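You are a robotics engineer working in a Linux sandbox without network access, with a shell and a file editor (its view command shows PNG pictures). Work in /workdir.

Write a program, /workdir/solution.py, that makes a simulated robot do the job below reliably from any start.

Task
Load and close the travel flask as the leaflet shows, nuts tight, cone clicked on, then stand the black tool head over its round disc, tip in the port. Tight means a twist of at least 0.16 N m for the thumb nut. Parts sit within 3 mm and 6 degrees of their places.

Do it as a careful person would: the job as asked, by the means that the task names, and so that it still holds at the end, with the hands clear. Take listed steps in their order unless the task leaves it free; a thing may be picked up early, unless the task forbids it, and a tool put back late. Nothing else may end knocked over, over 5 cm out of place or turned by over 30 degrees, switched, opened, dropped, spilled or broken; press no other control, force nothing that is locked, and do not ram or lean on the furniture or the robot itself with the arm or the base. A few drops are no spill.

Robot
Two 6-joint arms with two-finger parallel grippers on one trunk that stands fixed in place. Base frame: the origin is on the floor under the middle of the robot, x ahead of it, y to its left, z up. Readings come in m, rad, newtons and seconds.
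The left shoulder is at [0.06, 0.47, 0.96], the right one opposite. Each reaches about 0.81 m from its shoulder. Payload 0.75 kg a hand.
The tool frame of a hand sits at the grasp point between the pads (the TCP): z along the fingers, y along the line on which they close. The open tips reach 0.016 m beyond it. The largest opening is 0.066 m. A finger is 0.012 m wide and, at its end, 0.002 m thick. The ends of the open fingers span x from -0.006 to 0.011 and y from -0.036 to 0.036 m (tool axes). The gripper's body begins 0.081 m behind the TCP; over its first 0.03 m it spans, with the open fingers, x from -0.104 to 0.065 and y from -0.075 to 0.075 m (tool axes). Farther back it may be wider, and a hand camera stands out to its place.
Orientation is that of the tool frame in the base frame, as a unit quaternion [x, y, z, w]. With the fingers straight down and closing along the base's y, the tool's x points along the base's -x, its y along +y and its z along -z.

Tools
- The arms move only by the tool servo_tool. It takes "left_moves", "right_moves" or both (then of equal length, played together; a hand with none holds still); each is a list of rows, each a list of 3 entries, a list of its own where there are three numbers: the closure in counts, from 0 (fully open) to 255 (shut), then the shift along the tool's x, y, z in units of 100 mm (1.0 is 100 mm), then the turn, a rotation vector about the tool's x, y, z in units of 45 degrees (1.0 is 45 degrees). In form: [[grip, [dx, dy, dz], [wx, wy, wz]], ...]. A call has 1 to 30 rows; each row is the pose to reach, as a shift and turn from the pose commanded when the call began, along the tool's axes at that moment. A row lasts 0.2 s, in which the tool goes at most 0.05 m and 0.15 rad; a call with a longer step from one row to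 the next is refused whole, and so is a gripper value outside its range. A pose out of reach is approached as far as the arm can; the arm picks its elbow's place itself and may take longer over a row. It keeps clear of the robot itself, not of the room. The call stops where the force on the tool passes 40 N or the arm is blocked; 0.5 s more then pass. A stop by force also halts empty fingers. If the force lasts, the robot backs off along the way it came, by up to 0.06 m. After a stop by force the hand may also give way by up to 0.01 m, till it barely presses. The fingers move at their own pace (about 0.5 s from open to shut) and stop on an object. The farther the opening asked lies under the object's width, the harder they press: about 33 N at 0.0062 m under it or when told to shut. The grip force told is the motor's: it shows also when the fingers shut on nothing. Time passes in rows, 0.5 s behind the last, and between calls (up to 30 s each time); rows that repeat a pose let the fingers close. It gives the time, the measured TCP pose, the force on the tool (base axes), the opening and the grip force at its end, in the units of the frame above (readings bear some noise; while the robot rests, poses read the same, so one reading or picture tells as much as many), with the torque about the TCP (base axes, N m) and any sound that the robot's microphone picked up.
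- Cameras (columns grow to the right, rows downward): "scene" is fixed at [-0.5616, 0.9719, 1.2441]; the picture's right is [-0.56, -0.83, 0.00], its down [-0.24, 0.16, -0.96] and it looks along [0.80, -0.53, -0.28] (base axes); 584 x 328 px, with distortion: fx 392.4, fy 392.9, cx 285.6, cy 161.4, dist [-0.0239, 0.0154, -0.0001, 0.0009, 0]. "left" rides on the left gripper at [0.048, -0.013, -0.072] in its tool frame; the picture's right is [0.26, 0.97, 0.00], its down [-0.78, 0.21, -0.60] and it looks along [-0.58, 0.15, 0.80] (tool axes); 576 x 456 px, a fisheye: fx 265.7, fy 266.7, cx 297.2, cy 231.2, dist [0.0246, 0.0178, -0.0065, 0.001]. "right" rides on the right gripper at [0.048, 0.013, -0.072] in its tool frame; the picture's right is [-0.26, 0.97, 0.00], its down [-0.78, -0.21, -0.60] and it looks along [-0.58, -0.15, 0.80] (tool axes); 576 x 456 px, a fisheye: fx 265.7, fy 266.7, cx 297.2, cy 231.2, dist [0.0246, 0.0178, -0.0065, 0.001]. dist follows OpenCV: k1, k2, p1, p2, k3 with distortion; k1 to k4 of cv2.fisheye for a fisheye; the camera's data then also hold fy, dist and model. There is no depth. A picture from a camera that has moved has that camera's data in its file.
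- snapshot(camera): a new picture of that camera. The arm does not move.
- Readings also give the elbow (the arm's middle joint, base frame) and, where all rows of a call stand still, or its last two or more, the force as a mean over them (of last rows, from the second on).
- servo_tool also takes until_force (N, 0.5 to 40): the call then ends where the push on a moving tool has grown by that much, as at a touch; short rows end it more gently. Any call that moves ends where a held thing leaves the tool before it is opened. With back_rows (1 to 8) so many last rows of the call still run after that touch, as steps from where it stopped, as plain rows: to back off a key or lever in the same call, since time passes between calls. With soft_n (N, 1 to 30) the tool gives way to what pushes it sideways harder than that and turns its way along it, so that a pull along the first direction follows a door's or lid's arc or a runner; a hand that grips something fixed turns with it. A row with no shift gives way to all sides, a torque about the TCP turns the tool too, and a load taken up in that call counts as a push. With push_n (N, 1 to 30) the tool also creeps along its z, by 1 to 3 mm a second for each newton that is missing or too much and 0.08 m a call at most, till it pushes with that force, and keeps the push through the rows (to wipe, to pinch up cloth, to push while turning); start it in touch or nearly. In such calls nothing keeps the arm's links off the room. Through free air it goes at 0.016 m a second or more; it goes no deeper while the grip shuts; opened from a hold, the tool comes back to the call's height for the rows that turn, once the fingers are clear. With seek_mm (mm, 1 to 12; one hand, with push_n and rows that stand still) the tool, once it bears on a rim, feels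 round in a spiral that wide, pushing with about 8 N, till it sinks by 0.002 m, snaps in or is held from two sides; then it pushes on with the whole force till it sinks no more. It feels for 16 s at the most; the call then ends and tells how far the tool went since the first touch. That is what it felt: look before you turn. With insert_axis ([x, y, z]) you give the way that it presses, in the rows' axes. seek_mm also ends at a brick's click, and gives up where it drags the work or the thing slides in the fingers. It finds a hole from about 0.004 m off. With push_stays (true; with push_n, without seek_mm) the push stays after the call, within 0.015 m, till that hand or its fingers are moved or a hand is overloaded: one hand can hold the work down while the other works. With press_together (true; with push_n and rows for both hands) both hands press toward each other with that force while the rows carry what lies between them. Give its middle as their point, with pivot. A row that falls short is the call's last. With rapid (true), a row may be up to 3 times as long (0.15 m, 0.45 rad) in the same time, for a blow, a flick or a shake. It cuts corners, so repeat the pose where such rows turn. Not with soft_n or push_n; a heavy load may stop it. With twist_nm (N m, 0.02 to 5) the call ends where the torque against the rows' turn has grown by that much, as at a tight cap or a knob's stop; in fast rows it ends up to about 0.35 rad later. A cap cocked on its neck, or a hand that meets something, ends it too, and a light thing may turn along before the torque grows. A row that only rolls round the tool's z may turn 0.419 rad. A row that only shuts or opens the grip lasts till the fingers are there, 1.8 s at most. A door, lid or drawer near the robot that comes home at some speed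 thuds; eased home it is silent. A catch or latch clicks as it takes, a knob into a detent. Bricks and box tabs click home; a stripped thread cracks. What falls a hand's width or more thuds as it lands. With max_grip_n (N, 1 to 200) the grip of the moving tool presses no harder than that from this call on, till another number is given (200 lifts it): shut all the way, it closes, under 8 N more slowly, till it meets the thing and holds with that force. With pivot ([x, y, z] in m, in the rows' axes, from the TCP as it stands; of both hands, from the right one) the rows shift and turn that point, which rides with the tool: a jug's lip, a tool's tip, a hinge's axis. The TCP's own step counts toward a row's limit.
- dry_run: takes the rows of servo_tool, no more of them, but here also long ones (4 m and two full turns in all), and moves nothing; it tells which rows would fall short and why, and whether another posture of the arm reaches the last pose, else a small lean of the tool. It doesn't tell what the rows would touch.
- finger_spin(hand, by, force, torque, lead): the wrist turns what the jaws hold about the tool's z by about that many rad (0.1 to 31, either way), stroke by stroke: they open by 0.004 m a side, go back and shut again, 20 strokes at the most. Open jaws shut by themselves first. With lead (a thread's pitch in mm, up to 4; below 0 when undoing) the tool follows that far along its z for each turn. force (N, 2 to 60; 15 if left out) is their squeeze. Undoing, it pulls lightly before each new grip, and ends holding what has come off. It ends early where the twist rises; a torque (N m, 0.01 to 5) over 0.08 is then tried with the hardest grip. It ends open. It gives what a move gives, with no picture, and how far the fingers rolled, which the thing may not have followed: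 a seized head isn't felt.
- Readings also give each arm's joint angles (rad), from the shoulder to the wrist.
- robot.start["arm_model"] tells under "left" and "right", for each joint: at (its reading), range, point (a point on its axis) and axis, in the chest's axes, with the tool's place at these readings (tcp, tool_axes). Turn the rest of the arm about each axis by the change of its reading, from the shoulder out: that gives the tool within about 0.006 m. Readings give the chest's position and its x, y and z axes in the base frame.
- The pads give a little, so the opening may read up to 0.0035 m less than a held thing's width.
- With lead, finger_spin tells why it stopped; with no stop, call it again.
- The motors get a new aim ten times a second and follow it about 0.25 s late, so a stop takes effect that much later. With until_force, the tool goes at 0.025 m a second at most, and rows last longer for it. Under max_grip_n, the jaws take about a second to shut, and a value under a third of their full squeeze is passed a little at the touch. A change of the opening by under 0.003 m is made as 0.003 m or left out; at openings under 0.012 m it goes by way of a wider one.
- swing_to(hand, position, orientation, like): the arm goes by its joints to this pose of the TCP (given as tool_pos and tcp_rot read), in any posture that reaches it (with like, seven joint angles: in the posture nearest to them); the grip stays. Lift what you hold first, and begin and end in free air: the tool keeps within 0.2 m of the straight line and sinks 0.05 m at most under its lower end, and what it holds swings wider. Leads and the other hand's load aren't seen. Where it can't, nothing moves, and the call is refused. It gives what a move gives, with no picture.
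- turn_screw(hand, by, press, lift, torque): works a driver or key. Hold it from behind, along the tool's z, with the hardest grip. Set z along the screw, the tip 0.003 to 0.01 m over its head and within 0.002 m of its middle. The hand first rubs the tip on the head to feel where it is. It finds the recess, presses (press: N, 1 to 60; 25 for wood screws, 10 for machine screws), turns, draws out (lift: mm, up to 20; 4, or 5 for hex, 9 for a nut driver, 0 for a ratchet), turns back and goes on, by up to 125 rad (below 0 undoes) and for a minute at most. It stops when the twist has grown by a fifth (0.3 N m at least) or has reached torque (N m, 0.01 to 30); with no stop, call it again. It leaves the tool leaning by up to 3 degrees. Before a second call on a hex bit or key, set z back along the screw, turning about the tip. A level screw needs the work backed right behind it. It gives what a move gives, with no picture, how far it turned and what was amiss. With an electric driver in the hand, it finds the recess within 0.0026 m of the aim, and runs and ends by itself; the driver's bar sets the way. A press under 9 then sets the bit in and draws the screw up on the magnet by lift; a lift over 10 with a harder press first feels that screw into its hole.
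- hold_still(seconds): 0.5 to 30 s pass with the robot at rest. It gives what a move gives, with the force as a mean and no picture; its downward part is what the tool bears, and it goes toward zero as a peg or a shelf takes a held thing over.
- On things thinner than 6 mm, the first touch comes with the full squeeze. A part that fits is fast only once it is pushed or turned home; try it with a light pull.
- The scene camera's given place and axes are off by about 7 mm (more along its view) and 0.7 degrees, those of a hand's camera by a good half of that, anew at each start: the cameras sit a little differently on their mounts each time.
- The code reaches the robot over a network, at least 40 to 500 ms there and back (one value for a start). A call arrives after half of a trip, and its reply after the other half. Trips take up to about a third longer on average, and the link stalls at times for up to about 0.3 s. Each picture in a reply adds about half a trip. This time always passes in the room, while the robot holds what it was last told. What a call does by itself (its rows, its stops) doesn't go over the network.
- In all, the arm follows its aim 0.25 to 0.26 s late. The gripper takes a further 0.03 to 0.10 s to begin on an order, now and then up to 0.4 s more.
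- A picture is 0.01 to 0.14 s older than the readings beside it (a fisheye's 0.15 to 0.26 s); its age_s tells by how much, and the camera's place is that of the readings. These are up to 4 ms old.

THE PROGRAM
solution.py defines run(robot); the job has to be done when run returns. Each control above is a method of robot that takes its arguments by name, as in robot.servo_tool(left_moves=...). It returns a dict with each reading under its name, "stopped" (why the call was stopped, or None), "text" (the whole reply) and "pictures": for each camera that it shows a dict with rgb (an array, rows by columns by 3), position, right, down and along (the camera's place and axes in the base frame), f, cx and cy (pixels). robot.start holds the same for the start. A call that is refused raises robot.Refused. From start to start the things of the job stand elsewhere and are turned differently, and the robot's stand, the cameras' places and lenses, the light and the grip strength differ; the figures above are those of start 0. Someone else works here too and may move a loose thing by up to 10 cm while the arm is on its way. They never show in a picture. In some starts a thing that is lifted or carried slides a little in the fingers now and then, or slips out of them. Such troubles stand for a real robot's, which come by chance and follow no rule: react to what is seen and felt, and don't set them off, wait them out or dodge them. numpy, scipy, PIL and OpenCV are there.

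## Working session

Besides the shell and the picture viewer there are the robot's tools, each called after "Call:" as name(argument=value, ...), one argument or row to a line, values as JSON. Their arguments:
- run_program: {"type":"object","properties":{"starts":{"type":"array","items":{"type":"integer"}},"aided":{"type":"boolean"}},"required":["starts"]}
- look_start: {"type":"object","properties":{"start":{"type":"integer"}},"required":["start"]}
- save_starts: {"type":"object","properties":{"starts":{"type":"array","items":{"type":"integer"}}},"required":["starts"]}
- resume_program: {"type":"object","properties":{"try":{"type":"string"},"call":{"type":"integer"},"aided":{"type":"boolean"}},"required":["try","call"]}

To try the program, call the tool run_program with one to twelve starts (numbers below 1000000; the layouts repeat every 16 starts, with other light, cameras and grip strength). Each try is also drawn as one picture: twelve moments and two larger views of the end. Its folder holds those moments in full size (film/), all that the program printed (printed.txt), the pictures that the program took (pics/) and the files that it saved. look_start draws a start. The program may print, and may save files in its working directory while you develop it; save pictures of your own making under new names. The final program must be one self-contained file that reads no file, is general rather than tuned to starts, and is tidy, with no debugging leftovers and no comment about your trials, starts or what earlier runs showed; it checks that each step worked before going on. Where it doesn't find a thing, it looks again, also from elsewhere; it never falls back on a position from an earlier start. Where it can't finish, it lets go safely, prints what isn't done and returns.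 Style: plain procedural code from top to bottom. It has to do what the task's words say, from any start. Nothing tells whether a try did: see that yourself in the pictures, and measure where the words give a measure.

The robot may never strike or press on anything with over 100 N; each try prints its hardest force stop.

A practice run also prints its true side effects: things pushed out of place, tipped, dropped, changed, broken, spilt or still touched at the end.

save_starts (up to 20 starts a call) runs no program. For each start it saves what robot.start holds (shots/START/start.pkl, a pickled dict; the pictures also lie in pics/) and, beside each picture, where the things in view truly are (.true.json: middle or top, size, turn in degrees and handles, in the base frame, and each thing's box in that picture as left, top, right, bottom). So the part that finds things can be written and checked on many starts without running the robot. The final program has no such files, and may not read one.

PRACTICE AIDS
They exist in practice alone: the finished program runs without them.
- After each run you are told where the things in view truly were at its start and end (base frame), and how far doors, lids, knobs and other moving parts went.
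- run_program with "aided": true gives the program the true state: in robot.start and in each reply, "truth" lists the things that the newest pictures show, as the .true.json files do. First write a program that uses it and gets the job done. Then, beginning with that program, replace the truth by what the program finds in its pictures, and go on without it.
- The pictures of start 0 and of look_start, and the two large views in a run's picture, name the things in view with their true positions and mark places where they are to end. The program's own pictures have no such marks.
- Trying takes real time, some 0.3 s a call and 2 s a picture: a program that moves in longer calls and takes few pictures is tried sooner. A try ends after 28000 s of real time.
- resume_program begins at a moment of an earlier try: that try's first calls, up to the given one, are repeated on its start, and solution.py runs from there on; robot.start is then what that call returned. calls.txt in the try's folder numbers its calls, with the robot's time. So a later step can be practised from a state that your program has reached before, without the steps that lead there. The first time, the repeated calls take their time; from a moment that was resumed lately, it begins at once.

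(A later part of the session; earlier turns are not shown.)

```bash
cd /workdir; wc -l src/*.py; cat S; cat N; ls
```

```text
  119 src/a_geometry.py
  168 src/b_shapes.py
  116 src/c_arm.py
  232 src/d_vision.py
  153 src/e_parts.py
  200 src/f_plan.py
  193 src/g_motion.py
  230 src/h_looking.py
  242 src/i_handling.py
  149 src/j_nuts.py
  121 src/k_job.py
 1923 total
#!/bin/bash
# summary of runs: S run-prefix...
for r in "$@"; do for d in runs/$r*; do echo "## $d"; grep -E 'checkpoint|plan|search|SLID|sought|!|Error|Trouble|weak|DONE|stroke|FAILED|LOST|route|arrived|drag|FLASK' $d/log.txt | grep -v -e 'torque grew' -e 'None | stops so' | sed -e 's/  */ /g' -e 's/\[ /[/g' -e 's/^\[\([0-9]*\) [0-9]*s\]/\1/' -e 's/== checkpoint [0-9]*/==/' -e 's/ last / /' | cut -c1-${W:-130}; done; done
#!/usr/bin/env python3
import sys,re,glob
for d in sorted(sum([glob.glob(f'runs/{a}*') for a in sys.argv[1:]],[])):
    rows=[]
    def out():
        if not rows: return
        h=rows[0]; r=rows[1:]; o=[]; py=None
        for x in r:
            m=re.search(r'nut (True|False) tz \[(.*?)\] F \[(.*?)\] w (\S+) .* nut \[(.*?)\] (\S+) flask \[(.*?)\] (\S+)',x)
            if not m: continue
            y=float(m[6])-float(m[8]); dy='' if py is None else f'{(py-y+20)%360-20:.0f}'; py=y
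            o.append(f"{m[1][0]}{dy}/{m[2].split()[-1]}/{','.join(k.rstrip('.') for k in m[7].split())},{float(m[8])+90:.0f}")
        print(d[-7:],' '.join(h.split()[-4:]),'n',len(o),'|',o[0].split('/')[-1],'..',' '.join(o[-6:]))
    for l in open(d+'/log.txt'):
        if ' stroke ' in l[:30]: out(); rows=[l]
        elif 'twisted' in l[:30]: rows.append(l)
    out()
L
N
R
S
T_005_start12.pkl
T_005_start9.pkl
__pycache__
ba.py
ba_cams.pkl
build.py
dev.py
ed.py
exp.py
exp_all.py
exp_cal.py
exp_fric.py
f1.py
f2.py
f3.py
f4.py
f5.py
geo.py
kin.py
lint.py
m1.pkl
m1.py
m10.py
m11.py
m12.py
m13.py
m2.py
m3.py
m4.py
m5.py
m6.py
m7.py
m8.py
m9.py
meas.py
mont.py
mv.py
p1.py
p2.py
p3.py
p4.py
pics
plot.py
runs
shots
show.py
sol.py
solution.py
src
src_026
start0
t1.py
t10.py
t11.py
t12.py
t13.py
t14.py
t15.py
t16.py
t17.py
t18.py
t2.py
t3.py
t4.py
t5.py
t6.py
t7.py
t8.py
t9.py
tomo.py
toolT.pkl
toolV.pkl
v
```

```bash
cd /workdir; cat src/a_*.py src/b_*.py src/c_*.py
```

```text
"""Load and close the travel flask, then stand the tool head in its port.

All poses are 4 x 4 matrices in the frame of the work: its origin lies on the top of the
board under the middle of the flask, x points away from the robot and z up. Each hand
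finds its own place in that frame from the edges of board and flask in its pictures.
"""
from types import SimpleNamespace as Record

import cv2
import numpy as np
from scipy.spatial.transform import Rotation

MM, DEG = 1e-3, np.pi / 180
X, Y, Z = 0, 1, 2
UP = np.array([0.0, 0.0, 1.0])

cell = Record()


def note(*words):
    pass


class Trouble(Exception):
    """A step cannot be done."""


class Lost(Exception):
    """A part has slipped out of the fingers."""


# ---------------------------------------------------------------- geometry

def frame(rotation=np.eye(3), position=(0, 0, 0)):
    rotation, position = np.asarray(rotation, float), np.asarray(position, float)
    T = np.zeros(np.broadcast_shapes(rotation.shape[:-2], position.shape[:-1]) + (4, 4))
    T[..., :3, :3], T[..., :3, 3], T[..., 3, 3] = rotation, position, 1
    return T


def shift(x=0, y=0, z=0):
    return frame(position=np.stack(np.broadcast_arrays(x, y, z), -1))


def turn(axis, angle):
    i, j = (axis + 1) % 3, (axis + 2) % 3
    T = frame(position=np.zeros(np.shape(angle) + (3,)))
    T[..., i, i] = T[..., j, j] = np.cos(angle)
    T[..., j, i] = np.sin(angle)
    T[..., i, j] = -T[..., j, i]
    return T


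def nudge(step):
    """The pose change for a shift and a rotation vector, six numbers in all."""
    step = np.array(step, float)
    return frame(Rotation.from_rotvec(step[..., 3:]).as_matrix(), step[..., :3])


def gap(A, B):
    """The six numbers that nudge pose A to pose B."""
    T = inverse(A) @ B
    return np.concatenate([T[..., :3, 3], Rotation.from_matrix(T[..., :3, :3]).as_rotvec()], -1)


def inverse(T):
    back = np.swapaxes(T[..., :3, :3], -1, -2)
    return frame(back, -(back @ T[..., :3, 3:])[..., 0])


def apply(T, points):
    return np.asarray(points) @ np.swapaxes(T[..., :3, :3], -1, -2) + T[..., None, :3, 3]


def length(v):
    return np.linalg.norm(v, axis=-1)


def unit(v):
    return v / (length(v)[..., None] + 1e-12)


def lean(T):
    """The angle between a pose's z axis and the vertical."""
    return np.arccos(np.clip(T[..., 2, 2], -1, 1))


def tipped(T, axis):
    """Pose T turned about its origin, the shortest way, till its z runs along the axis."""
    about = np.cross(T[:3, 2], axis)
    angle = np.arctan2(length(about), T[:3, 2] @ axis)
    return frame(Rotation.from_rotvec(unit(about) * angle).as_matrix() @ T[:3, :3], T[:3, 3])


def between(A, B, share):
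    """Poses on the straight way from A to B."""
    return A @ nudge(np.multiply.outer(share, gap(A, B)))


def circle(radius, z, count, x=0, y=0):
    """Points on a level circle, each with its tangent."""
    a = np.arange(count) * 2 * np.pi / count
    return np.c_[x + radius * np.cos(a), y + radius * np.sin(a), z + 0 * a, -np.sin(a), np.cos(a), 0 * a]


def line(start, end, count):
    """Points on a straight line, each with its tangent."""
    start, end = np.array(start, float), np.array(end, float)
    share = (np.arange(count)[:, None] + 0.5) / count
    return np.c_[start + (end - start) * share, np.tile(unit(end - start), (count, 1))]


def apply_to_curve(T, curve):
    return np.c_[apply(T, curve[:, :3]), curve[:, 3:] @ T[:3, :3].T]


def spread(shifts, turns):
    """A pose covariance from standard deviations in mm and degrees."""
    return np.diag(np.r_[np.ones(3) * shifts * MM, np.ones(3) * turns * DEG] ** 2)
# ---------------------------------------------------------------- shapes of the things

CELL_SIZE, HALO = 0.5 * MM, 60 * MM
BENCH, FLANGE, FLOOR, STUD_TOP, STUD_OFFSET = -8 * MM, 88 * MM, 36 * MM, 112 * MM, 83.1 * MM
LID_TOP, RECESS, DISC_TOP = 12 * MM, 6 * MM, 8 * MM
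RING_OFFSET = 36 * MM
BOARD = np.array([[-108.6, -379.1], [108.6, 328.5]]) * MM
BENCH_TOP = np.array([[-150, -560], [250, 350]]) * MM

# Boxes that the hands stay out of: bench, board, console, leaflet stand, lamps, dewar, pegs.
FURNITURE = np.array([
    [[-152, -1200, -300], [900, 900, -8]],
    [[-110, -380, -9], [110, 330, 0]],
    [[255, -700, -9], [900, 900, 190]],
    [[-152, 365, -9], [900, 900, 190]],
    [[152, -440, -9], [255, -368, 170]],
    [[100, -600, -9], [255, -448, 170]],
    [[-200, -1200, -9], [900, -640, 190]],
    [[-51, -280, -1], [-45, -274, 8]],
    [[-75, -228, -1], [-69, -222, 8]],
]) * MM
# The front edge and the top of the plate that carries the arms, in the robot's base frame.
PLATE_FRONT, PLATE_TOP = 0.176, 0.846


def solid(profile, rims, sides):
    """A turned body from its (radius, height) profile in mm.

    rims and sides name the corners and stretches of the profile that show as edges.
    """
    profile = np.array(profile, float) * MM
    radius, height = profile.max(0)
    filled = np.zeros((round((height + 2 * HALO) / CELL_SIZE), round((radius + HALO) / CELL_SIZE)), np.uint8)
    cv2.fillPoly(filled, [np.round((profile + [0, HALO]) / CELL_SIZE * 16).astype(np.int32)], 1, shift=4)
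    outside, inside = (cv2.distanceTransform(image, cv2.DIST_L2, 5) for image in (1 - filled, filled))
    field = np.where(filled, 1 - inside, outside) * CELL_SIZE
    skin = []
    for a, b in zip(profile, np.roll(profile, -1, 0)):
        for r, z in np.linspace(a, b, int(length(b - a) / (14 * MM)) + 1, endpoint=False):
            skin.append(circle(r, z, int(np.clip(r / (0.9 * MM), 1, 32)))[:, :3])
    return Record(profile=profile, rims=rims, sides=sides, radius=radius, height=height, field=field,
                  skin=np.vstack(skin), middle=shift(z=height / 2), size=np.hypot(radius, height / 2),
                  holes=np.zeros((0, 6)), bare=None)


PUCK = solid([(0, 0), (24.5, 0), (24.8, 1.5), (24.75, 16.1), (6.1, 16.1), (6.1, 44.1), (0, 44.1)], [2, 3, 5], [2, 4])
NUT = solid([(2.6, 0), (7, 0), (7, 5.3), (12, 5.3), (11.8, 15.3), (2.6, 15.3)], [0, 1, 3, 4, 5], [1, 3])
CONE = solid([(13, 0), (26.5, 0), (26.9, 0.6), (26.9, 3), (18.8, 27.6), (8.7, 27.8), (6.2, 25), (6.2, 12), (13, 12)],
             [2, 4, 5, 6], [3])
DISC = solid([(7.1, 0), (55, 0), (55, 8.2), (13, 8.2), (13, 19.7), (7.1, 19.8)], [2, 4, 5], [3])
LID = solid([(48, 0), (96.5, 0), (96.5, 11), (96.1, 11.7), (58.5, 12), (56.5, 10), (56.5, 6.2), (47.8, 6.2)],
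            [0, 3, 7], [])
LID.holes = np.vstack([circle(2.55 * MM, LID_TOP, 16, y=y) for y in (-STUD_OFFSET, STUD_OFFSET)])
# Circles within which a part does not show its colour.
CONE.bare, LID.bare = (18.8 * MM, 27.6 * MM), (48 * MM, RECESS)
TOOL = solid([(0, 0), (4.8, 0), (4.8, 45), (15, 45), (15, 138), (20, 138), (20, 152), (28.2, 152),
              (28.2, 185), (0, 185)], [1, 3, 5, 7, 8], [1, 3, 5, 7])
FLASK = solid([(0, 0), (80, 0), (80, 50), (98, 50), (98, 87), (96.8, 88.2), (68.4, 88.4), (68, 87), (68, 36),
               (0, 36)], [], [])
STUD = solid([(0, 0), (2.5, 0), (2.5, 24), (0, 24)], [2], [1])


def describe_part(shape, weight, postures, tries, wobble, rests=(), play=((1.2, 0.5, 0.6), (0.7, 3, 0.1))):
    """Give a shape the traits of a loose part.

    postures are the ways it may be found lying: lean in degrees, in how many directions, and the
    odds. So many guesses at its pose are tried, each good to wobble degrees. rests are the leans at
    which it can be let go while it is set upright, and play the mm and degrees by which it shifts
    in a closing hand.
    """
    vars(shape).update(weight=weight, balance=shape.middle, postures=postures, tries=tries, wobble=wobble,
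                       rests=rests, play=play)


describe_part(PUCK, 0.8, [(0, 1, 1), (18, 6, 0.85), (90, 10, 0.5), (122, 10, 0.5)], 12, 8, (45, 90))
describe_part(NUT, 0.3, [(0, 1, 1), (45, 8, 0.7), (90, 8, 0.7), (180, 1, 0.6), (135, 8, 0.4)], 40, 12, (46, 100))
describe_part(CONE, 0.5, [(0, 1, 1), (16, 6, 0.7), (180, 1, 0.5), (108, 10, 0.4)], 14, 7, (45, 108))
describe_part(DISC, 1.1, [(0, 1, 1)], 3, 3)
describe_part(LID, 2.8, [(0, 1, 1)], 3, 2, play=((1.5, 1.5, 0.5), (0.4, 0.4, 1.5)))
describe_part(TOOL, 5.5, [(83, 48, 1)], 10, 3, (83,), ((2, 1, 2), (4, 6, 0.1)))
TOOL.balance = shift(z=133 * MM)

RING = solid([(25.4, 0), (29, 0), (29, 7.2), (25.4, 7.2)], [2, 3], [])
PEGS = [(solid([(0, 0), (2.5, 0), (2.5, 8), (0, 8)], [], []), shift(x * MM, y * MM)) for x, y in ((-48, -277), (-72, -225))]
FIXTURES = [(FLASK, np.eye(4)), (STUD, shift(0, -STUD_OFFSET, FLANGE)), (STUD, shift(0, STUD_OFFSET, FLANGE))]


def distance(shape, T, points):
    """How far points lie outside a body at pose T; 0 or less within it."""
    local = (points - T[:3, 3]) @ T[:3, :3]
    rows = np.clip((local[..., 2] + HALO) / CELL_SIZE + 0.5, 0, shape.field.shape[0] - 1)
    columns = np.minimum(np.hypot(local[..., 0], local[..., 1]) / CELL_SIZE + 0.5, shape.field.shape[1] - 1)
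    return shape.field[rows.astype(int), columns.astype(int)]


def screened(shape, T, eye, points):
    """Which points a body at pose T hides from the eye."""
    way = unit(eye - points)
    to_middle = (T @ shape.middle)[:3, 3] - points
    along = (to_middle * way).sum(1)
    half = np.sqrt(np.maximum(shape.size ** 2 - (to_middle ** 2).sum(1) + along ** 2, 0))
    near, far = np.maximum(along - half, 0.7 * MM), np.minimum(along + half, length(eye - points))
    hidden = far > near
    depth = near[hidden, None] + (far - near)[hidden, None] * np.linspace(0, 1, 60) ** 1.5
    hidden[hidden] = (distance(shape, T, points[hidden, None] + way[hidden, None] * depth[..., None]) < 0).any(1)
    return hidden


def outline(shape, T, eye):
    """The edges of a body at pose T that face the eye, as points with tangents."""
    local = apply(inverse(T), [eye])[0]
    curves = [shape.holes]
    for r, z in shape.profile[shape.rims]:
        curves.append(circle(r, z, int(np.clip(r / (0.45 * MM), 14, 90))))
    for i in shape.sides:
        (r0, z0), (r1, z1) = shape.profile[i:i + 2]
        cosine = (r0 + (local[2] - z0) * (r1 - r0) / (z1 - z0)) / (length(local[:2]) + 1e-9)
        if abs(cosine) < 0.93:
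            for a in np.arctan2(local[1], local[0]) + np.arccos(cosine) * np.array([-1, 1]):
                curves.append(line((r0 * np.cos(a), r0 * np.sin(a), z0), (r1 * np.cos(a), r1 * np.sin(a), z1),
                                   int(3 + abs(z1 - z0) / (4 * MM))))
    curve = apply_to_curve(T, np.vstack(curves))
    return curve[~screened(shape, T, eye, curve[:, :3])]


def ground(points):
    """The height of the board or the bench under points."""
    on_board = ((points[..., :2] > BOARD[0]) & (points[..., :2] < BOARD[1])).all(-1)
    return np.where(on_board, 0, BENCH)


# A finger in cross sections, in mm: z, its span in x, and its span outward from the grip.
# FINGER has some room to spare, FINGER_SEEN is what the camera sees of it.
FINGER = np.array([(16, -4, 9, 0, 2.5), (10, -6, 11, 0, 4.5), (3, -9, 12, 0, 8), (-5, -12, 14, 0, 11),
                   (-14, -15, 16, 0, 15), (-25, -19, 19, 0, 20), (-37, -23, 23, 0, 24), (-50, -27, 27, 0, 27),
                   (-68, -22, 22, 0, 30)]) * MM
FINGER_SEEN = np.array([(16, -1.4, 7, 0, 2.3), (14, -2.3, 8.5, 0.1, 3.2), (-5, -9.2, 12.4, 2, 11.3),
                        (-25, -16.4, 16.4, 4, 19.8), (-37, -20.8, 22.5, 5.1, 27), (-50, -26, 27, 6.4, 31),
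                        (-68, -24, 22, 7, 45)]) * MM
PAD_MIDDLE, FINGER_TIP, FULL_OPENING = 2.5 * MM, 16 * MM, 66 * MM


def box_skin(low, high):
    """Points on the faces of a box given in mm."""
    counts = [int((b - a) / 22) + 2 for a, b in zip(low, high)]
    grid = np.stack(np.meshgrid(*map(np.linspace, low, high, counts)), -1).reshape(-1, 3)
    return grid[((grid == low) | (grid == high)).any(1)] * MM


# The gripper's rail, its two cameras and the wrist.
PALM = np.vstack([box_skin((-32, -75, -102), (20, 75, -70)), box_skin((36, -28, -90), (65, 28, -64)),
                  box_skin((-108, -22, -138), (-50, 22, -88)), box_skin((-32, -42, -200), (32, 42, -135))[::2]])


def finger_points(opening, sections=FINGER):
    """Points round the cross sections of both fingers: finger, section, point, xyz."""
    z, low, high, inner, outer = sections.T[..., None]
    across, out = np.array([[0, 0.5, 1, 1, 0.5, 0], [0, 0, 0, 1, 1, 1]])
    one = np.stack(np.broadcast_arrays(low + (high - low) * across, opening / 2 + inner + (outer - inner) * out, z), -1)
    return np.stack([one, one * [1, -1, 1]])


def finger_edges(opening):
    """The edges of the fingers that their hand's camera sees."""
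    one = np.vstack([line((8.25, 2.72, 15), (16.41, 19.68, -25), 20), line((-21.72, 5.47, -40), (-2.32, 0.16, 14), 30),
                     line((-1.2, -0.1, 16), (6.2, -0.05, 16), 6)])
    one[:, :3] = one[:, :3] * MM + [0, opening / 2, 0]
    return np.vstack([one, one * [1, -1, 1, -1, 1, -1]])
# ---------------------------------------------------------------- model of an arm

ELBOW_OFFSET, UPPER_ARM, FOREARM, HAND = 0.05955, 0.3, 0.3, 0.1997
LOWEST = np.array([-1.7, -1.0, 0.56, -1.9, 0.3, -2.99])
HIGHEST = np.array([1.7, 1.15, 2.8, 1.9, 2.12, 2.99])
# The shoulder torques between which lifting turns from easy to impossible.
SHOULDER_STRAIN = 13.4, 14.25
# How far each joint gives way per newton metre, and how far friction holds it back: with no load,
# and as a share of what it gives way.
SAG = np.array([2.64, 2.64, 2.64, 7, 7, 7]) * 1e-3
SLACK, LOADED_SLACK = np.array([3.3, 2.45, 2.45, 1.8, 1.8, 4]) * 1e-3, 0.52

# What an arm learns about itself from its pictures: where its shoulder stands, the offsets of its
# joint readings, how its joints yield to weight, the error left near the present pose, and how
# its camera sits.
BASE, OFFSET, YIELD, LOCAL, MOUNT = (slice(i, i + 6) for i in range(0, 30, 6))
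DOUBT = np.r_[[12 * MM] * 2, 6 * MM, [0.4 * DEG] * 2, 2 * DEG,
              np.array([1.2, 1.2, 1.5, 2, 1.5, 3]) * DEG,
              np.array([0.01, 0.08, 0.3, 0.8, 0.8, 0.01]) * DEG,
              [0.8 * MM] * 3, [0.2 * DEG] * 3,
              [4 * MM] * 3, [0.3 * DEG] * 3]


def links(q):
    """The poses of elbow, wrist and tool as seen from the shoulder, for joint angles q."""
    q = np.moveaxis(np.asarray(q), -1, 0)
    elbow = turn(Z, q[0]) @ turn(Y, q[1]) @ shift(ELBOW_OFFSET, 0, UPPER_ARM)
    wrist = elbow @ turn(Y, q[2]) @ shift(z=FOREARM) @ turn(Z, q[3])
    return elbow, wrist, wrist @ turn(Y, q[4]) @ turn(Z, q[5]) @ shift(z=HAND)


def forward(q):
    return links(q)[2]


def backward(T):
    """The joint angles for a tool pose as seen from the shoulder; straight if it is too far."""
    wrist = T[..., :3, 3] - HAND * T[..., :3, 2]
    upper, crank = np.hypot(ELBOW_OFFSET, UPPER_ARM), np.arctan2(ELBOW_OFFSET, UPPER_ARM)
    bend = np.arccos(np.clip((length(wrist) ** 2 - upper ** 2 - FOREARM ** 2) / (2 * upper * FOREARM), -1, 1))
    waist = np.arctan2(wrist[..., 1], wrist[..., 0])
    shoulder = (np.arctan2(length(wrist[..., :2]), wrist[..., 2]) - crank
                - np.arctan2(FOREARM * np.sin(bend), upper + FOREARM * np.cos(bend)))
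    rest = turn(Y, -shoulder - bend - crank) @ turn(Z, -waist) @ T
    return np.stack([waist, shoulder, bend + crank, np.arctan2(rest[..., 1, 2], rest[..., 0, 2]), lean(rest),
                     np.arctan2(rest[..., 2, 1], -rest[..., 2, 0])], -1)


def joint_axes(q):
    """For each joint a point on its axis and the axis' direction."""
    elbow, wrist, tool = links(q)
    at_elbow, at_wrist = elbow[..., :3, 3], wrist[..., :3, 3]
    points = np.stack([0 * at_elbow, 0 * at_elbow, at_elbow, at_wrist, at_wrist, at_wrist], -2)
    axes = np.stack([0 * at_elbow + UP, elbow[..., :3, 1], elbow[..., :3, 1], wrist[..., :3, 2], wrist[..., :3, 1],
                     tool[..., :3, 2]], -2)
    return points, axes


def torques(q, point, force):
    """The torque about each joint of a force that acts at a point of the hand."""
    points, axes = joint_axes(q)
    return (np.cross(point[..., None, :] - points, force) * axes).sum(-1)


def weight(q):
    """The torque of the arm's own weight about each joint."""
    elbow, wrist, tool = (T[..., :3, 3] for T in links(q))
    return (torques(q, elbow / 2, -7.8 * UP) * (np.arange(6) < 2)
            + torques(q, (elbow + wrist) / 2, -7.8 * UP) * (np.arange(6) < 3)
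            + torques(q, (wrist + tool) / 2, -8.8 * UP))


def tool_pose(arm, q=None, state=None):
    """Where the tool truly is when the joints read q."""
    q = arm.q if q is None else q
    state = arm.state if state is None else state
    true = q + state[..., OFFSET] + state[..., YIELD] * weight(q)
    return arm.base @ nudge(state[..., BASE]) @ forward(true) @ nudge(state[..., LOCAL])


def camera_pose(arm, q=None, state=None):
    state = arm.state if state is None else state
    return tool_pose(arm, q, state) @ arm.mount @ nudge(state[..., MOUNT])


def joints_for(arm, T):
    """What the joints read when the tool truly is at pose T."""
    true = backward(inverse(arm.base @ nudge(arm.state[BASE])) @ T @ inverse(nudge(arm.state[LOCAL])))
    q = true - arm.state[OFFSET]
    return q - arm.state[YIELD] * weight(q)


def in_reach(q, ease=0):
    return ((q > LOWEST - ease) & (q < HIGHEST + ease)).all(-1)


def take_readings(reply):
    """Keep each arm's readings; the tool's position refines the coarsely rounded joint angles."""
    for arm in cell.arms:
        q = np.array(reply[arm.name + "_joint angles"])[[0, 1, 3, 4, 5, 6]] * arm.signs
        tool = forward(q)[:3, 3]
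        slope = torques(q, np.tile(tool, (3, 1)), np.eye(3)[:, None])
        miss = np.array(reply[arm.name + "_tool_pos"]) - arm.shoulder - tool
        arm.q = q + slope.T @ np.linalg.solve(slope @ slope.T + 0.2 ** 2 * np.eye(3), miss)
        arm.opening = reply[arm.name + "_width"]
        arm.force = np.array(reply.get(arm.name + "_mean force", reply[arm.name + "_wrist_force"]))


def new_arm(name, side):
    right, along = np.array([0.2563 * side, 0.9666, 0]), np.array([-0.5768, 0.153 * side, 0.8024])
    axes = Rotation.from_matrix(np.c_[right, np.cross(along, right), along]).as_matrix()
    shoulder = np.array([0.06, 0.47 * side, 0.96])
    return Record(name=name, side=side, shoulder=shoulder, signs=np.array([-side, 1, 1, -side, 1, -side]),
                  base=frame(position=shoulder), mount=frame(axes, (0.0484, -0.013 * side, -0.0723)),
                  state=np.zeros(30), doubt=np.diag(DOUBT ** 2), looked_from=None, parked=False, grip=0, part=None,
                  aim=None, aim_known=False, view=None, board_colour=np.array([150, 160, 175]))
```

```bash
cd /workdir; cat src/d_*.py src/e_*.py
```

```text
# ---------------------------------------------------------------- pictures

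def new_view(arm, picture):
    rgb = np.asarray(picture["rgb"])
    return Record(arm=arm, q=arm.q, opening=arm.opening, rgb=rgb, camera=camera_pose(arm),
                  image=cv2.GaussianBlur(np.sqrt(rgb.astype(np.float32) / 255), (0, 0), 0.7),
                  focal=np.array([picture["f"], picture["fy"]]), centre=np.array([picture["cx"], picture["cy"]]),
                  lens=np.r_[picture["dist"][::-1], 1], free=np.ones(rgb.shape[:2], np.uint8))


def project(view, points):
    """The pixels at which points appear in a fisheye picture."""
    local = (points - view.camera[:3, 3]) @ view.camera[:3, :3]
    off = length(local[..., :2]) + 1e-12
    angle = np.minimum(np.arctan2(off, local[..., 2]), 1.6)
    return local[..., :2] * (angle * np.polyval(view.lens, angle ** 2) / off)[..., None] * view.focal + view.centre


def sample(image, pixels):
    """An image's values at a table of pixels; 0 outside it."""
    table = np.atleast_2d(pixels[..., 0]), np.atleast_2d(pixels[..., 1])
    values = cv2.remap(image, *(t.astype(np.float32) for t in table), cv2.INTER_LINEAR)
    return values.reshape(pixels.shape[:-1] + image.shape[2:])


def mask_fingers(view):
    """Mark the pixels that show the room: within the lens' circle and not behind a finger."""
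    free = np.zeros_like(view.free)
    cv2.circle(free, (round(view.centre[0]), round(view.centre[1])), round(1.12 * view.focal[0]), 1, -1)
    free[:3] = free[round(view.centre[1] + 0.55 * view.focal[1]):] = free[:, :3] = free[:, -3:] = 0
    tool = view.camera @ inverse(view.arm.mount @ nudge(view.arm.state[MOUNT]))
    for finger in project(view, apply(tool, finger_points(view.opening, FINGER_SEEN))):
        for a, b in zip(finger, finger[1:]):
            cv2.fillConvexPoly(free, cv2.convexHull(np.round(np.r_[a, b]).astype(np.int32)), 0)
    view.free = cv2.erode(free, np.ones((5, 5), np.uint8))


def bodies(without=()):
    """Shape and pose of the flask and of all parts whose places are known."""
    return [(shape, cell.flask @ T) for shape, T in FIXTURES] + [
        (part.shape, pose_of(part)) for part in cell.parts
        if part.pose is not None and not any(part is other for other in without)]


def pose_of(part):
    return tool_pose(part.arm) @ part.in_hand if part.arm else part.pose


def visible(view, points, screens):
    seen = sample(view.free, project(view, points)) > 0
    for shape, T in screens:
        seen[seen] = ~screened(shape, T, view.camera[:3, 3], points[seen])
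    return seen


def edge_strengths(view, curve, pivot, cover, dark_side):
    """Scan the picture across a curve.

    Returns the strength of the edges at half-pixel steps, and how far each point of the curve
    moves along its scan when the pivot is nudged.
    """
    points = curve[:, :3]
    pixels = project(view, points)
    along = unit(project(view, points + 1e-4 * curve[:, 3:]) - pixels)
    across = along[:, ::-1] * [1, -1]
    pull = np.stack([((project(view, points + 1e-4 * axis) - pixels) * across).sum(1) for axis in np.eye(3)], 1) / 1e-4
    slope = np.c_[pull @ pivot[:3, :3], np.cross(points - pivot[:3, 3], pull) @ pivot[:3, :3]]
    scan = pixels[:, None] + across[:, None] * (np.arange(-2 * cover, 2 * cover + 1) / 2)[:, None]
    shade = sum(sample(view.image, scan + k * along[:, None]) for k in (-1, 0, 1)) / 3
    change = np.gradient(shade, 0.5, axis=1)
    strength = np.maximum(change.sum(2), 0) / np.sqrt(3) if dark_side else length(change)
    return strength * sample(view.free, scan), slope


def search_step(strength, slope, start, covariance, rng):
    """The nudge that lays the most points on edges, by ever narrower random sampling."""
    cover = strength.shape[1] // 2
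    merit = (strength / (strength + 0.025)).astype(np.float32)
    rows, stiffness = np.arange(len(merit)), np.linalg.inv(covariance)
    mean, scatter = np.zeros(6), covariance
    for _ in range(7):
        blur = np.clip(0.45 * np.sqrt(((slope @ scatter) * slope).sum(1).mean()), 1.5, 9)
        steps = mean + rng.standard_normal((1000, 6)) @ np.linalg.cholesky(scatter).T
        columns = np.clip(steps @ (2 * slope.T) + cover + 0.5, 0, 2 * cover).astype(int)
        score = cv2.GaussianBlur(merit, (0, 1), blur)[rows, columns].mean(1)
        score -= 0.002 * (((start + steps) @ stiffness) * (start + steps)).sum(1)
        best = steps[np.argsort(-score)[:35]]
        mean, scatter = best.mean(0), 1.4 * np.cov(best.T) + 1e-6 * covariance
    return mean


def nearest_edges(strength, window):
    """For each scan the offset, in pixels, and the strength of the best edge near its middle."""
    offsets = (np.arange(strength.shape[1]) - strength.shape[1] // 2) / 2
    before, middle, after = strength[:, :-2], strength[:, 1:-1], strength[:, 2:]
    peaks = middle * (middle >= before) * (middle > after)
    best = np.arange(len(peaks)), np.argmax(peaks * np.exp(-0.5 * (offsets[1:-1] / window) ** 2), 1)
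    a, b, c = before[best], middle[best], after[best]
    return offsets[1:-1][best[1]] + 0.5 * np.clip(0.5 * (a - c) / (a - 2 * b + c - 1e-9), -1, 1), peaks[best]


def fit(edges, views, guess, covariance, dark_side=False, seed=0):
    """Move a body from a guessed pose till its edges lie on edges in the pictures.

    edges(T, view) gives the curve that the body shows at pose T. The result tells the pose, how
    firmly the pictures fix it, how many points were in view and what share of them found an edge.
    With a seed the search begins at a random pose round the guess.
    """
    rng, stiffness = np.random.default_rng(seed), np.linalg.inv(covariance)
    T = guess @ nudge(rng.multivariate_normal(np.zeros(6), covariance) * 0.8 * (seed > 0))
    result = Record(pose=guess, firmness=np.zeros((6, 6)), count=0, support=0.0)
    for search, window in ((1, 0), (0.12, 0), (0, 2), (0, 1.3), (0, 1), (0, 1)):
        curves = [(view, edges(T, view)) for view in views]
        scans = [edge_strengths(view, curve, T, 50 if search else 4, dark_side) for view, curve in curves if len(curve)]
        if sum(len(slope) for _, slope in scans) < 12:
            return result
        strength, slope = (np.vstack(column) for column in zip(*scans))
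        if search:
            few = slice(None, None, len(slope) // 260 + 1)
            T = T @ nudge(search_step(strength[few], slope[few], gap(guess, T) * search ** 0.5, covariance * search, rng))
            continue
        offset, peak = nearest_edges(strength, window)
        sharp, step = np.clip(peak / 0.008 - 0.7, 0, 1), np.zeros(6)
        for _ in range(4):
            trust = sharp / (1 + ((offset - slope @ step) / window) ** 2) ** 2
            firmness = slope.T @ (slope * trust[:, None])
            step = np.linalg.solve(firmness + stiffness, slope.T @ (trust * offset) - stiffness @ gap(guess, T))
        T = T @ nudge(step)
    return Record(pose=T, firmness=firmness, count=len(slope), support=trust.mean())


def learn(arm, predict, measured, firmness):
    """Kalman update of an arm's state from a fitted camera pose; predict maps states to that pose."""
    for _ in range(3):
        now = predict(arm.state)
        slope = gap(now, predict(arm.state + 1e-5 * np.eye(30))).T / 1e-5
        covariance = slope @ arm.doubt @ slope.T
        gain = arm.doubt @ slope.T @ np.linalg.inv(covariance)
        arm.state = arm.state + gain @ gap(now, measured)
    left = np.linalg.inv(np.linalg.inv(covariance) + firmness)
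    arm.doubt = arm.doubt - gain @ (covariance - left) @ gain.T


def calibrate_mount(arm, views):
    """Find how the camera sits on the hand from the outlines of the fingers."""
    for view in views:
        view.camera = arm.mount
    found = fit(lambda T, view: apply_to_curve(T @ inverse(arm.mount), finger_edges(view.opening)),
                views, arm.mount, np.diag(DOUBT[MOUNT] ** 2), dark_side=True)
    if found.support < 0.5:
        return False
    learn(arm, lambda state: arm.mount @ nudge(state[..., MOUNT]), arm.mount @ inverse(found.pose) @ arm.mount,
          found.firmness * 4)
    return True


(X0, Y0), (X1, Y1) = BOARD
BOARD_EDGES = np.vstack([line((X0, Y0, 0), (X0, Y1, 0), 110), line((X1, Y0, 0), (X1, Y1, 0), 110),
                         line((X0, Y0, 0), (X1, Y0, 0), 40), line((X0, Y1, 0), (X1, Y1, 0), 40)])
FLASK_RIMS = np.vstack([circle(96.8 * MM, 88.3 * MM, 130), circle(68.4 * MM, 88.9 * MM, 60)])


def flask_edges(eye):
    """The edges of the flask and of the parts seated on it that face the eye."""
    riders = bodies([part for part in cell.parts if not part.seated])[1:]
    return np.vstack([apply_to_curve(cell.flask, FLASK_RIMS)] + [outline(*body, eye) for body in riders])


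def landmarks(eye):
    """The edges by which the hands find their places; the flask's only while it is sure to stand still."""
    return np.vstack([BOARD_EDGES, flask_edges(eye)]) if cell.flask_still else BOARD_EDGES


def localise(view):
    """Find the camera's pose from the edges of board and flask, and let the arm learn from it."""
    arm = view.arm
    if arm.looked_from is not None:
        kept = np.ones(30)
        kept[LOCAL] = np.exp(-length((view.q - arm.looked_from) * [4, 4, 4, 2, 2, 1]) - 0.05)
        arm.state = arm.state * kept
        arm.doubt = arm.doubt * np.outer(kept, kept) + np.diag((1 - kept ** 2) * DOUBT ** 2)
    arm.looked_from = view.q
    view.camera = guess = camera_pose(arm, view.q)
    mask_fingers(view)
    slope = gap(guess, camera_pose(arm, view.q, arm.state + 1e-5 * np.eye(30))).T / 1e-5
    screens, marks = bodies(), landmarks(guess[:3, 3])

    def edges(T, view):
        moved = apply_to_curve(T @ inverse(guess), marks)
        seen = Record(**{**vars(view), "camera": guess @ inverse(T) @ guess})
        return moved[visible(seen, marks[:, :3], screens)]

    covariance = slope @ arm.doubt @ slope.T
    found = fit(edges, [view], guess, covariance)
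    unsure = covariance[:3, :3].trace() > (5 * MM) ** 2
    for seed in range(1, 16 if unsure else 5 if found.support < 0.55 else 1):
        found = max(found, fit(edges, [view], guess, covariance, seed=seed), key=lambda each: each.support)
    view.support = found.support
    view.localised = found.support > 0.4 and found.count > 30
    if view.localised:
        learn(arm, lambda state: camera_pose(arm, view.q, state), guess @ inverse(found.pose) @ guess, found.firmness)
        view.camera = camera_pose(arm, view.q)
    return view.localised


def level_grid(low, high, z, step):
    x, y = np.meshgrid(np.arange(low[0], high[0], step), np.arange(low[1], high[1], step), indexing="ij")
    return np.stack([x, y, np.full_like(x, z)], -1)


def ring_response(image, radii, step):
    """For each cell of a top view, how much of circles with these radii round it runs along edges."""
    dx, dy = (cv2.Sobel(image, cv2.CV_32F, *order) / 8 for order in ((0, 1), (1, 0)))
    power = (dx ** 2 + dy ** 2).sum(2)
    scale = np.sqrt(power) / (np.sqrt(power) + 0.03) / (power + 1e-9)
    half = int(max(radii) / step) + 4
    x, y = np.mgrid[-half:half + 1, -half:half + 1] * step
    band = sum(np.exp(-0.5 * ((np.hypot(x, y) - r) / (0.6 * step + 0.015 * r)) ** 2) for r in radii)
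    band, angle = band / band.sum(), 2 * np.arctan2(y, x)
    return (cv2.filter2D((dx ** 2 - dy ** 2).sum(2) * scale, -1, band * np.cos(angle))
            + cv2.filter2D(2 * (dx * dy).sum(2) * scale, -1, band * np.sin(angle)))


def spot_flask(view):
    """Where a picture shows the flask's two rims, as a point in the frame of the view's camera pose."""
    step = 2 * MM
    grid = level_grid((0.15, -0.4), (0.8, 0.6), BOARD_HEIGHT + FLANGE, step)
    response = ring_response(sample(view.image, project(view, grid)), (68 * MM, 97 * MM), step)
    return grid[np.unravel_index(response.argmax(), response.shape)] - FLANGE * UP, response.max()


BOARD_HEIGHT = 0.808
# ---------------------------------------------------------------- finding the parts

HUES = {"teal": (186, 22, 0.3), "purple": (266, 22, 0.25), "orange": (23, 16, 0.4), "brass": (42, 14, 0.25)}


def ramp(value, low, high):
    return np.clip((value - low) / (high - low), 0, 1)


def balance_colours(view):
    """Keep hue, saturation and brightness of a picture, judged against the grey-blue of the board."""
    points = level_grid(BOARD[0] + 8 * MM, BOARD[1] - 8 * MM, 0, 15 * MM).reshape(-1, 3)
    points = points[visible(view, points, bodies())]
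    if len(points) > 25:
        view.arm.board_colour = np.median(sample(view.rgb, project(view, points)), 0)
    balanced = cv2.GaussianBlur(view.rgb, (3, 3), 0) * [0.84, 0.91, 1.0] / view.arm.board_colour
    view.hsv = cv2.cvtColor(balanced.astype(np.float32), cv2.COLOR_RGB2HSV)
    view.glare = view.rgb.min(2) > 245


def likeness(view, colour):
    """How much each pixel looks like a part's colour."""
    hue, saturation, value = cv2.split(view.hsv)
    white = np.maximum(ramp(value, 1.03, 1.2), view.glare) * ramp(saturation, 0.32, 0.22)
    if colour == "white":
        return white
    if colour == "black":
        return ramp(value, 0.72, 0.58) * ramp(saturation, 0.33, 0.22)
    middle, width, least = HUES[colour]
    tinted = ramp(abs(hue - middle), 1.3 * width, 0.7 * width) * ramp(saturation, 0.6 * least, least)
    return np.maximum(tinted, 0.7 * white) if colour == "brass" else tinted


def silhouette(view, shape, T):
    mask = np.zeros_like(view.free)
    rims = [project(view, apply(T, circle(r, z, 32)[:, :3])) for r, z in shape.profile]
    for a, b, (_, rise) in zip(rims, rims[1:], np.diff(shape.profile, axis=0)):
        if rise > 0:
            cv2.fillConvexPoly(mask, cv2.convexHull(np.round(np.r_[a, b] * 16).astype(np.int32)), 1, shift=4)
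    return mask


def prospect(view, part):
    """A view readied for one part: where its colour shows, and which pixels other things take up."""
    others = bodies([part])
    free = view.free.copy()
    for shape, T in others[len(FIXTURES):] + others[:1]:
        if part.pose is None or not screened(shape, T, pose_of(part)[:3, 3] * 2 - view.camera[:3, 3],
                                             view.camera[None, :3, 3]).any():
            free &= 1 - silhouette(view, shape, T)
    return Record(**vars(view), like=likeness(view, part.colour), open=free, others=others)


def colour_match(view, shape, T):
    """The share of the part's colour within its silhouette, less that just outside, and the pixels seen."""
    inside = silhouette(view, shape, T)
    reach = 2 * int(4 * MM * view.focal[0] / length((T @ shape.middle)[:3, 3] - view.camera[:3, 3])) + 3
    around = (cv2.dilate(inside, np.ones((reach, reach), np.uint8)) - inside) & view.open
    if shape.bare:
        bare = np.zeros_like(inside)
        cv2.fillPoly(bare, [np.round(project(view, apply(T, circle(*shape.bare, 24)[:, :3]))).astype(np.int32)], 1)
        inside, around = inside & (1 - bare), around | bare & view.open
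    eye, skin = view.camera[:3, 3], apply(T, shape.skin)
    skin += 5 * MM * unit(eye - skin)
    for other in view.others:
        hidden = skin[screened(*other, eye, skin)]
        if len(hidden):
            cv2.fillConvexPoly(inside, cv2.convexHull(project(view, hidden).astype(np.int32)), 0)
    inside &= view.free
    return cv2.mean(view.like, inside)[0] - cv2.mean(view.like, around)[0], inside.sum()


def fit_part(part, views, guess, shifts, turns, seed=0):
    """Fit a part to pictures from a guess that is good to so many mm and degrees, and rate the fit."""
    shape, back = part.shape, inverse(part.shape.middle)

    def edges(T, view):
        curve = outline(shape, T @ back, view.camera[:3, 3])
        return curve[visible(view, curve[:, :3], view.others)]

    found = fit(edges, views, guess @ shape.middle, spread(shifts, turns), seed=seed)
    found.pose = found.pose @ back
    matches, areas = np.array([colour_match(view, shape, found.pose) for view in views]).T
    found.colour = matches @ areas / (areas.sum() + 1)
    found.score = found.support + found.colour
    return found


def best_fit(part, views, guesses, shifts, turns):
    """The best of the fits from several guesses; all but the first begin somewhat off their guess."""
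    return max((fit_part(part, views, guess, shifts, turns, seed) for seed, guess in enumerate(guesses)),
               key=lambda found: found.score)


def postures(part):
    """The ways in which a part may lie, each a turn of its upright pose, with their odds."""
    for tilt, headings, odds in part.shape.postures:
        for heading in np.arange(headings) * 2 * np.pi / headings:
            yield turn(Z, heading) @ turn(Y, tilt * DEG) @ turn(Z, -heading), odds


def resting(shape, posture, point):
    """The pose of a body that rests in a posture with its middle over a point."""
    T = shift(point[0], point[1]) @ posture @ inverse(shape.middle)
    skin = apply(T, shape.skin)
    return shift(z=(ground(skin) - skin[:, 2]).max()) @ T


def likely_poses(part, views, low, high):
    """Poses, best first, at which a part's footprint covers a patch of its colour."""
    step, shape = 2 * MM, part.shape
    grid = level_grid(low, high, min(0.7 * shape.height, 16 * MM), step)
    pixels = [project(view, grid) for view in views]
    weights = [sample(view.open, at) / length(grid - view.camera[:3, 3]) ** 4 for view, at in zip(views, pixels)]
    colour = sum(sample(view.like, at) * w for view, at, w in zip(views, pixels, weights)) / (sum(weights) + 1)
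    half = int(1.5 * shape.size / step) + 2
    column = level_grid([-half * step] * 2, [(half + 0.5) * step] * 2, 0, step)
    found = []
    for posture, odds in postures(part):
        T = posture @ inverse(shape.middle)
        inside = np.any([distance(shape, T, column + z * UP) <= 0 for z in (-12 * MM, -4 * MM, 0, 4 * MM)], 0)
        around = cv2.dilate(inside.astype(np.uint8), np.ones((11, 11), np.uint8)) > cv2.dilate(
            inside.astype(np.uint8), np.ones((3, 3), np.uint8))
        response = cv2.filter2D(colour, -1, inside / inside.sum() - 0.8 * around / around.sum(),
                                borderType=cv2.BORDER_CONSTANT)
        for _ in range(3):
            at = np.unravel_index(response.argmax(), response.shape)
            if response[at] > 0.12:
                found.append((response[at] * odds, resting(shape, posture, grid[at]), odds))
            response[length(grid - grid[at]) < 1.3 * shape.radius] = 0
    return [guess[1:] for guess in sorted(found, key=lambda guess: -guess[0])]


def best_views(views, shape, T, count):
    """The views that show most of a body, and nearest."""
    skin = apply(T, shape.skin[::3])
    worth = np.array([visible(view, skin, view.others).mean() ** 2 / length(skin.mean(0) - view.camera[:3, 3])
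                      for view in views])
    return [views[i] for i in np.argsort(-worth)[:count] if worth[i] >= 0.4 * worth.max()]


def detect(part, views, low=BENCH_TOP[0], high=BENCH_TOP[1]):
    """Search pictures for a loose part within a rectangle; the best fit, or None."""
    views, best = [prospect(view, part) for view in views], None
    for guess, odds in likely_poses(part, views, low, high)[:part.shape.tries]:
        found = fit_part(part, best_views(views, part.shape, guess, 3), guess, 5, (part.shape.wobble,) * 2 + (0.1,))
        afloat = abs(room_at(apply(found.pose, part.shape.skin), [part]).min())
        found.score -= 0.3 * ramp(afloat, 2 * MM, 12 * MM) + 0.15 * (1 - odds)
        if best is None or found.score > best.score:
            best = found
    if best and part.shape is LID:
        best.pose = turn_lid(views, best.pose)
    return best
```

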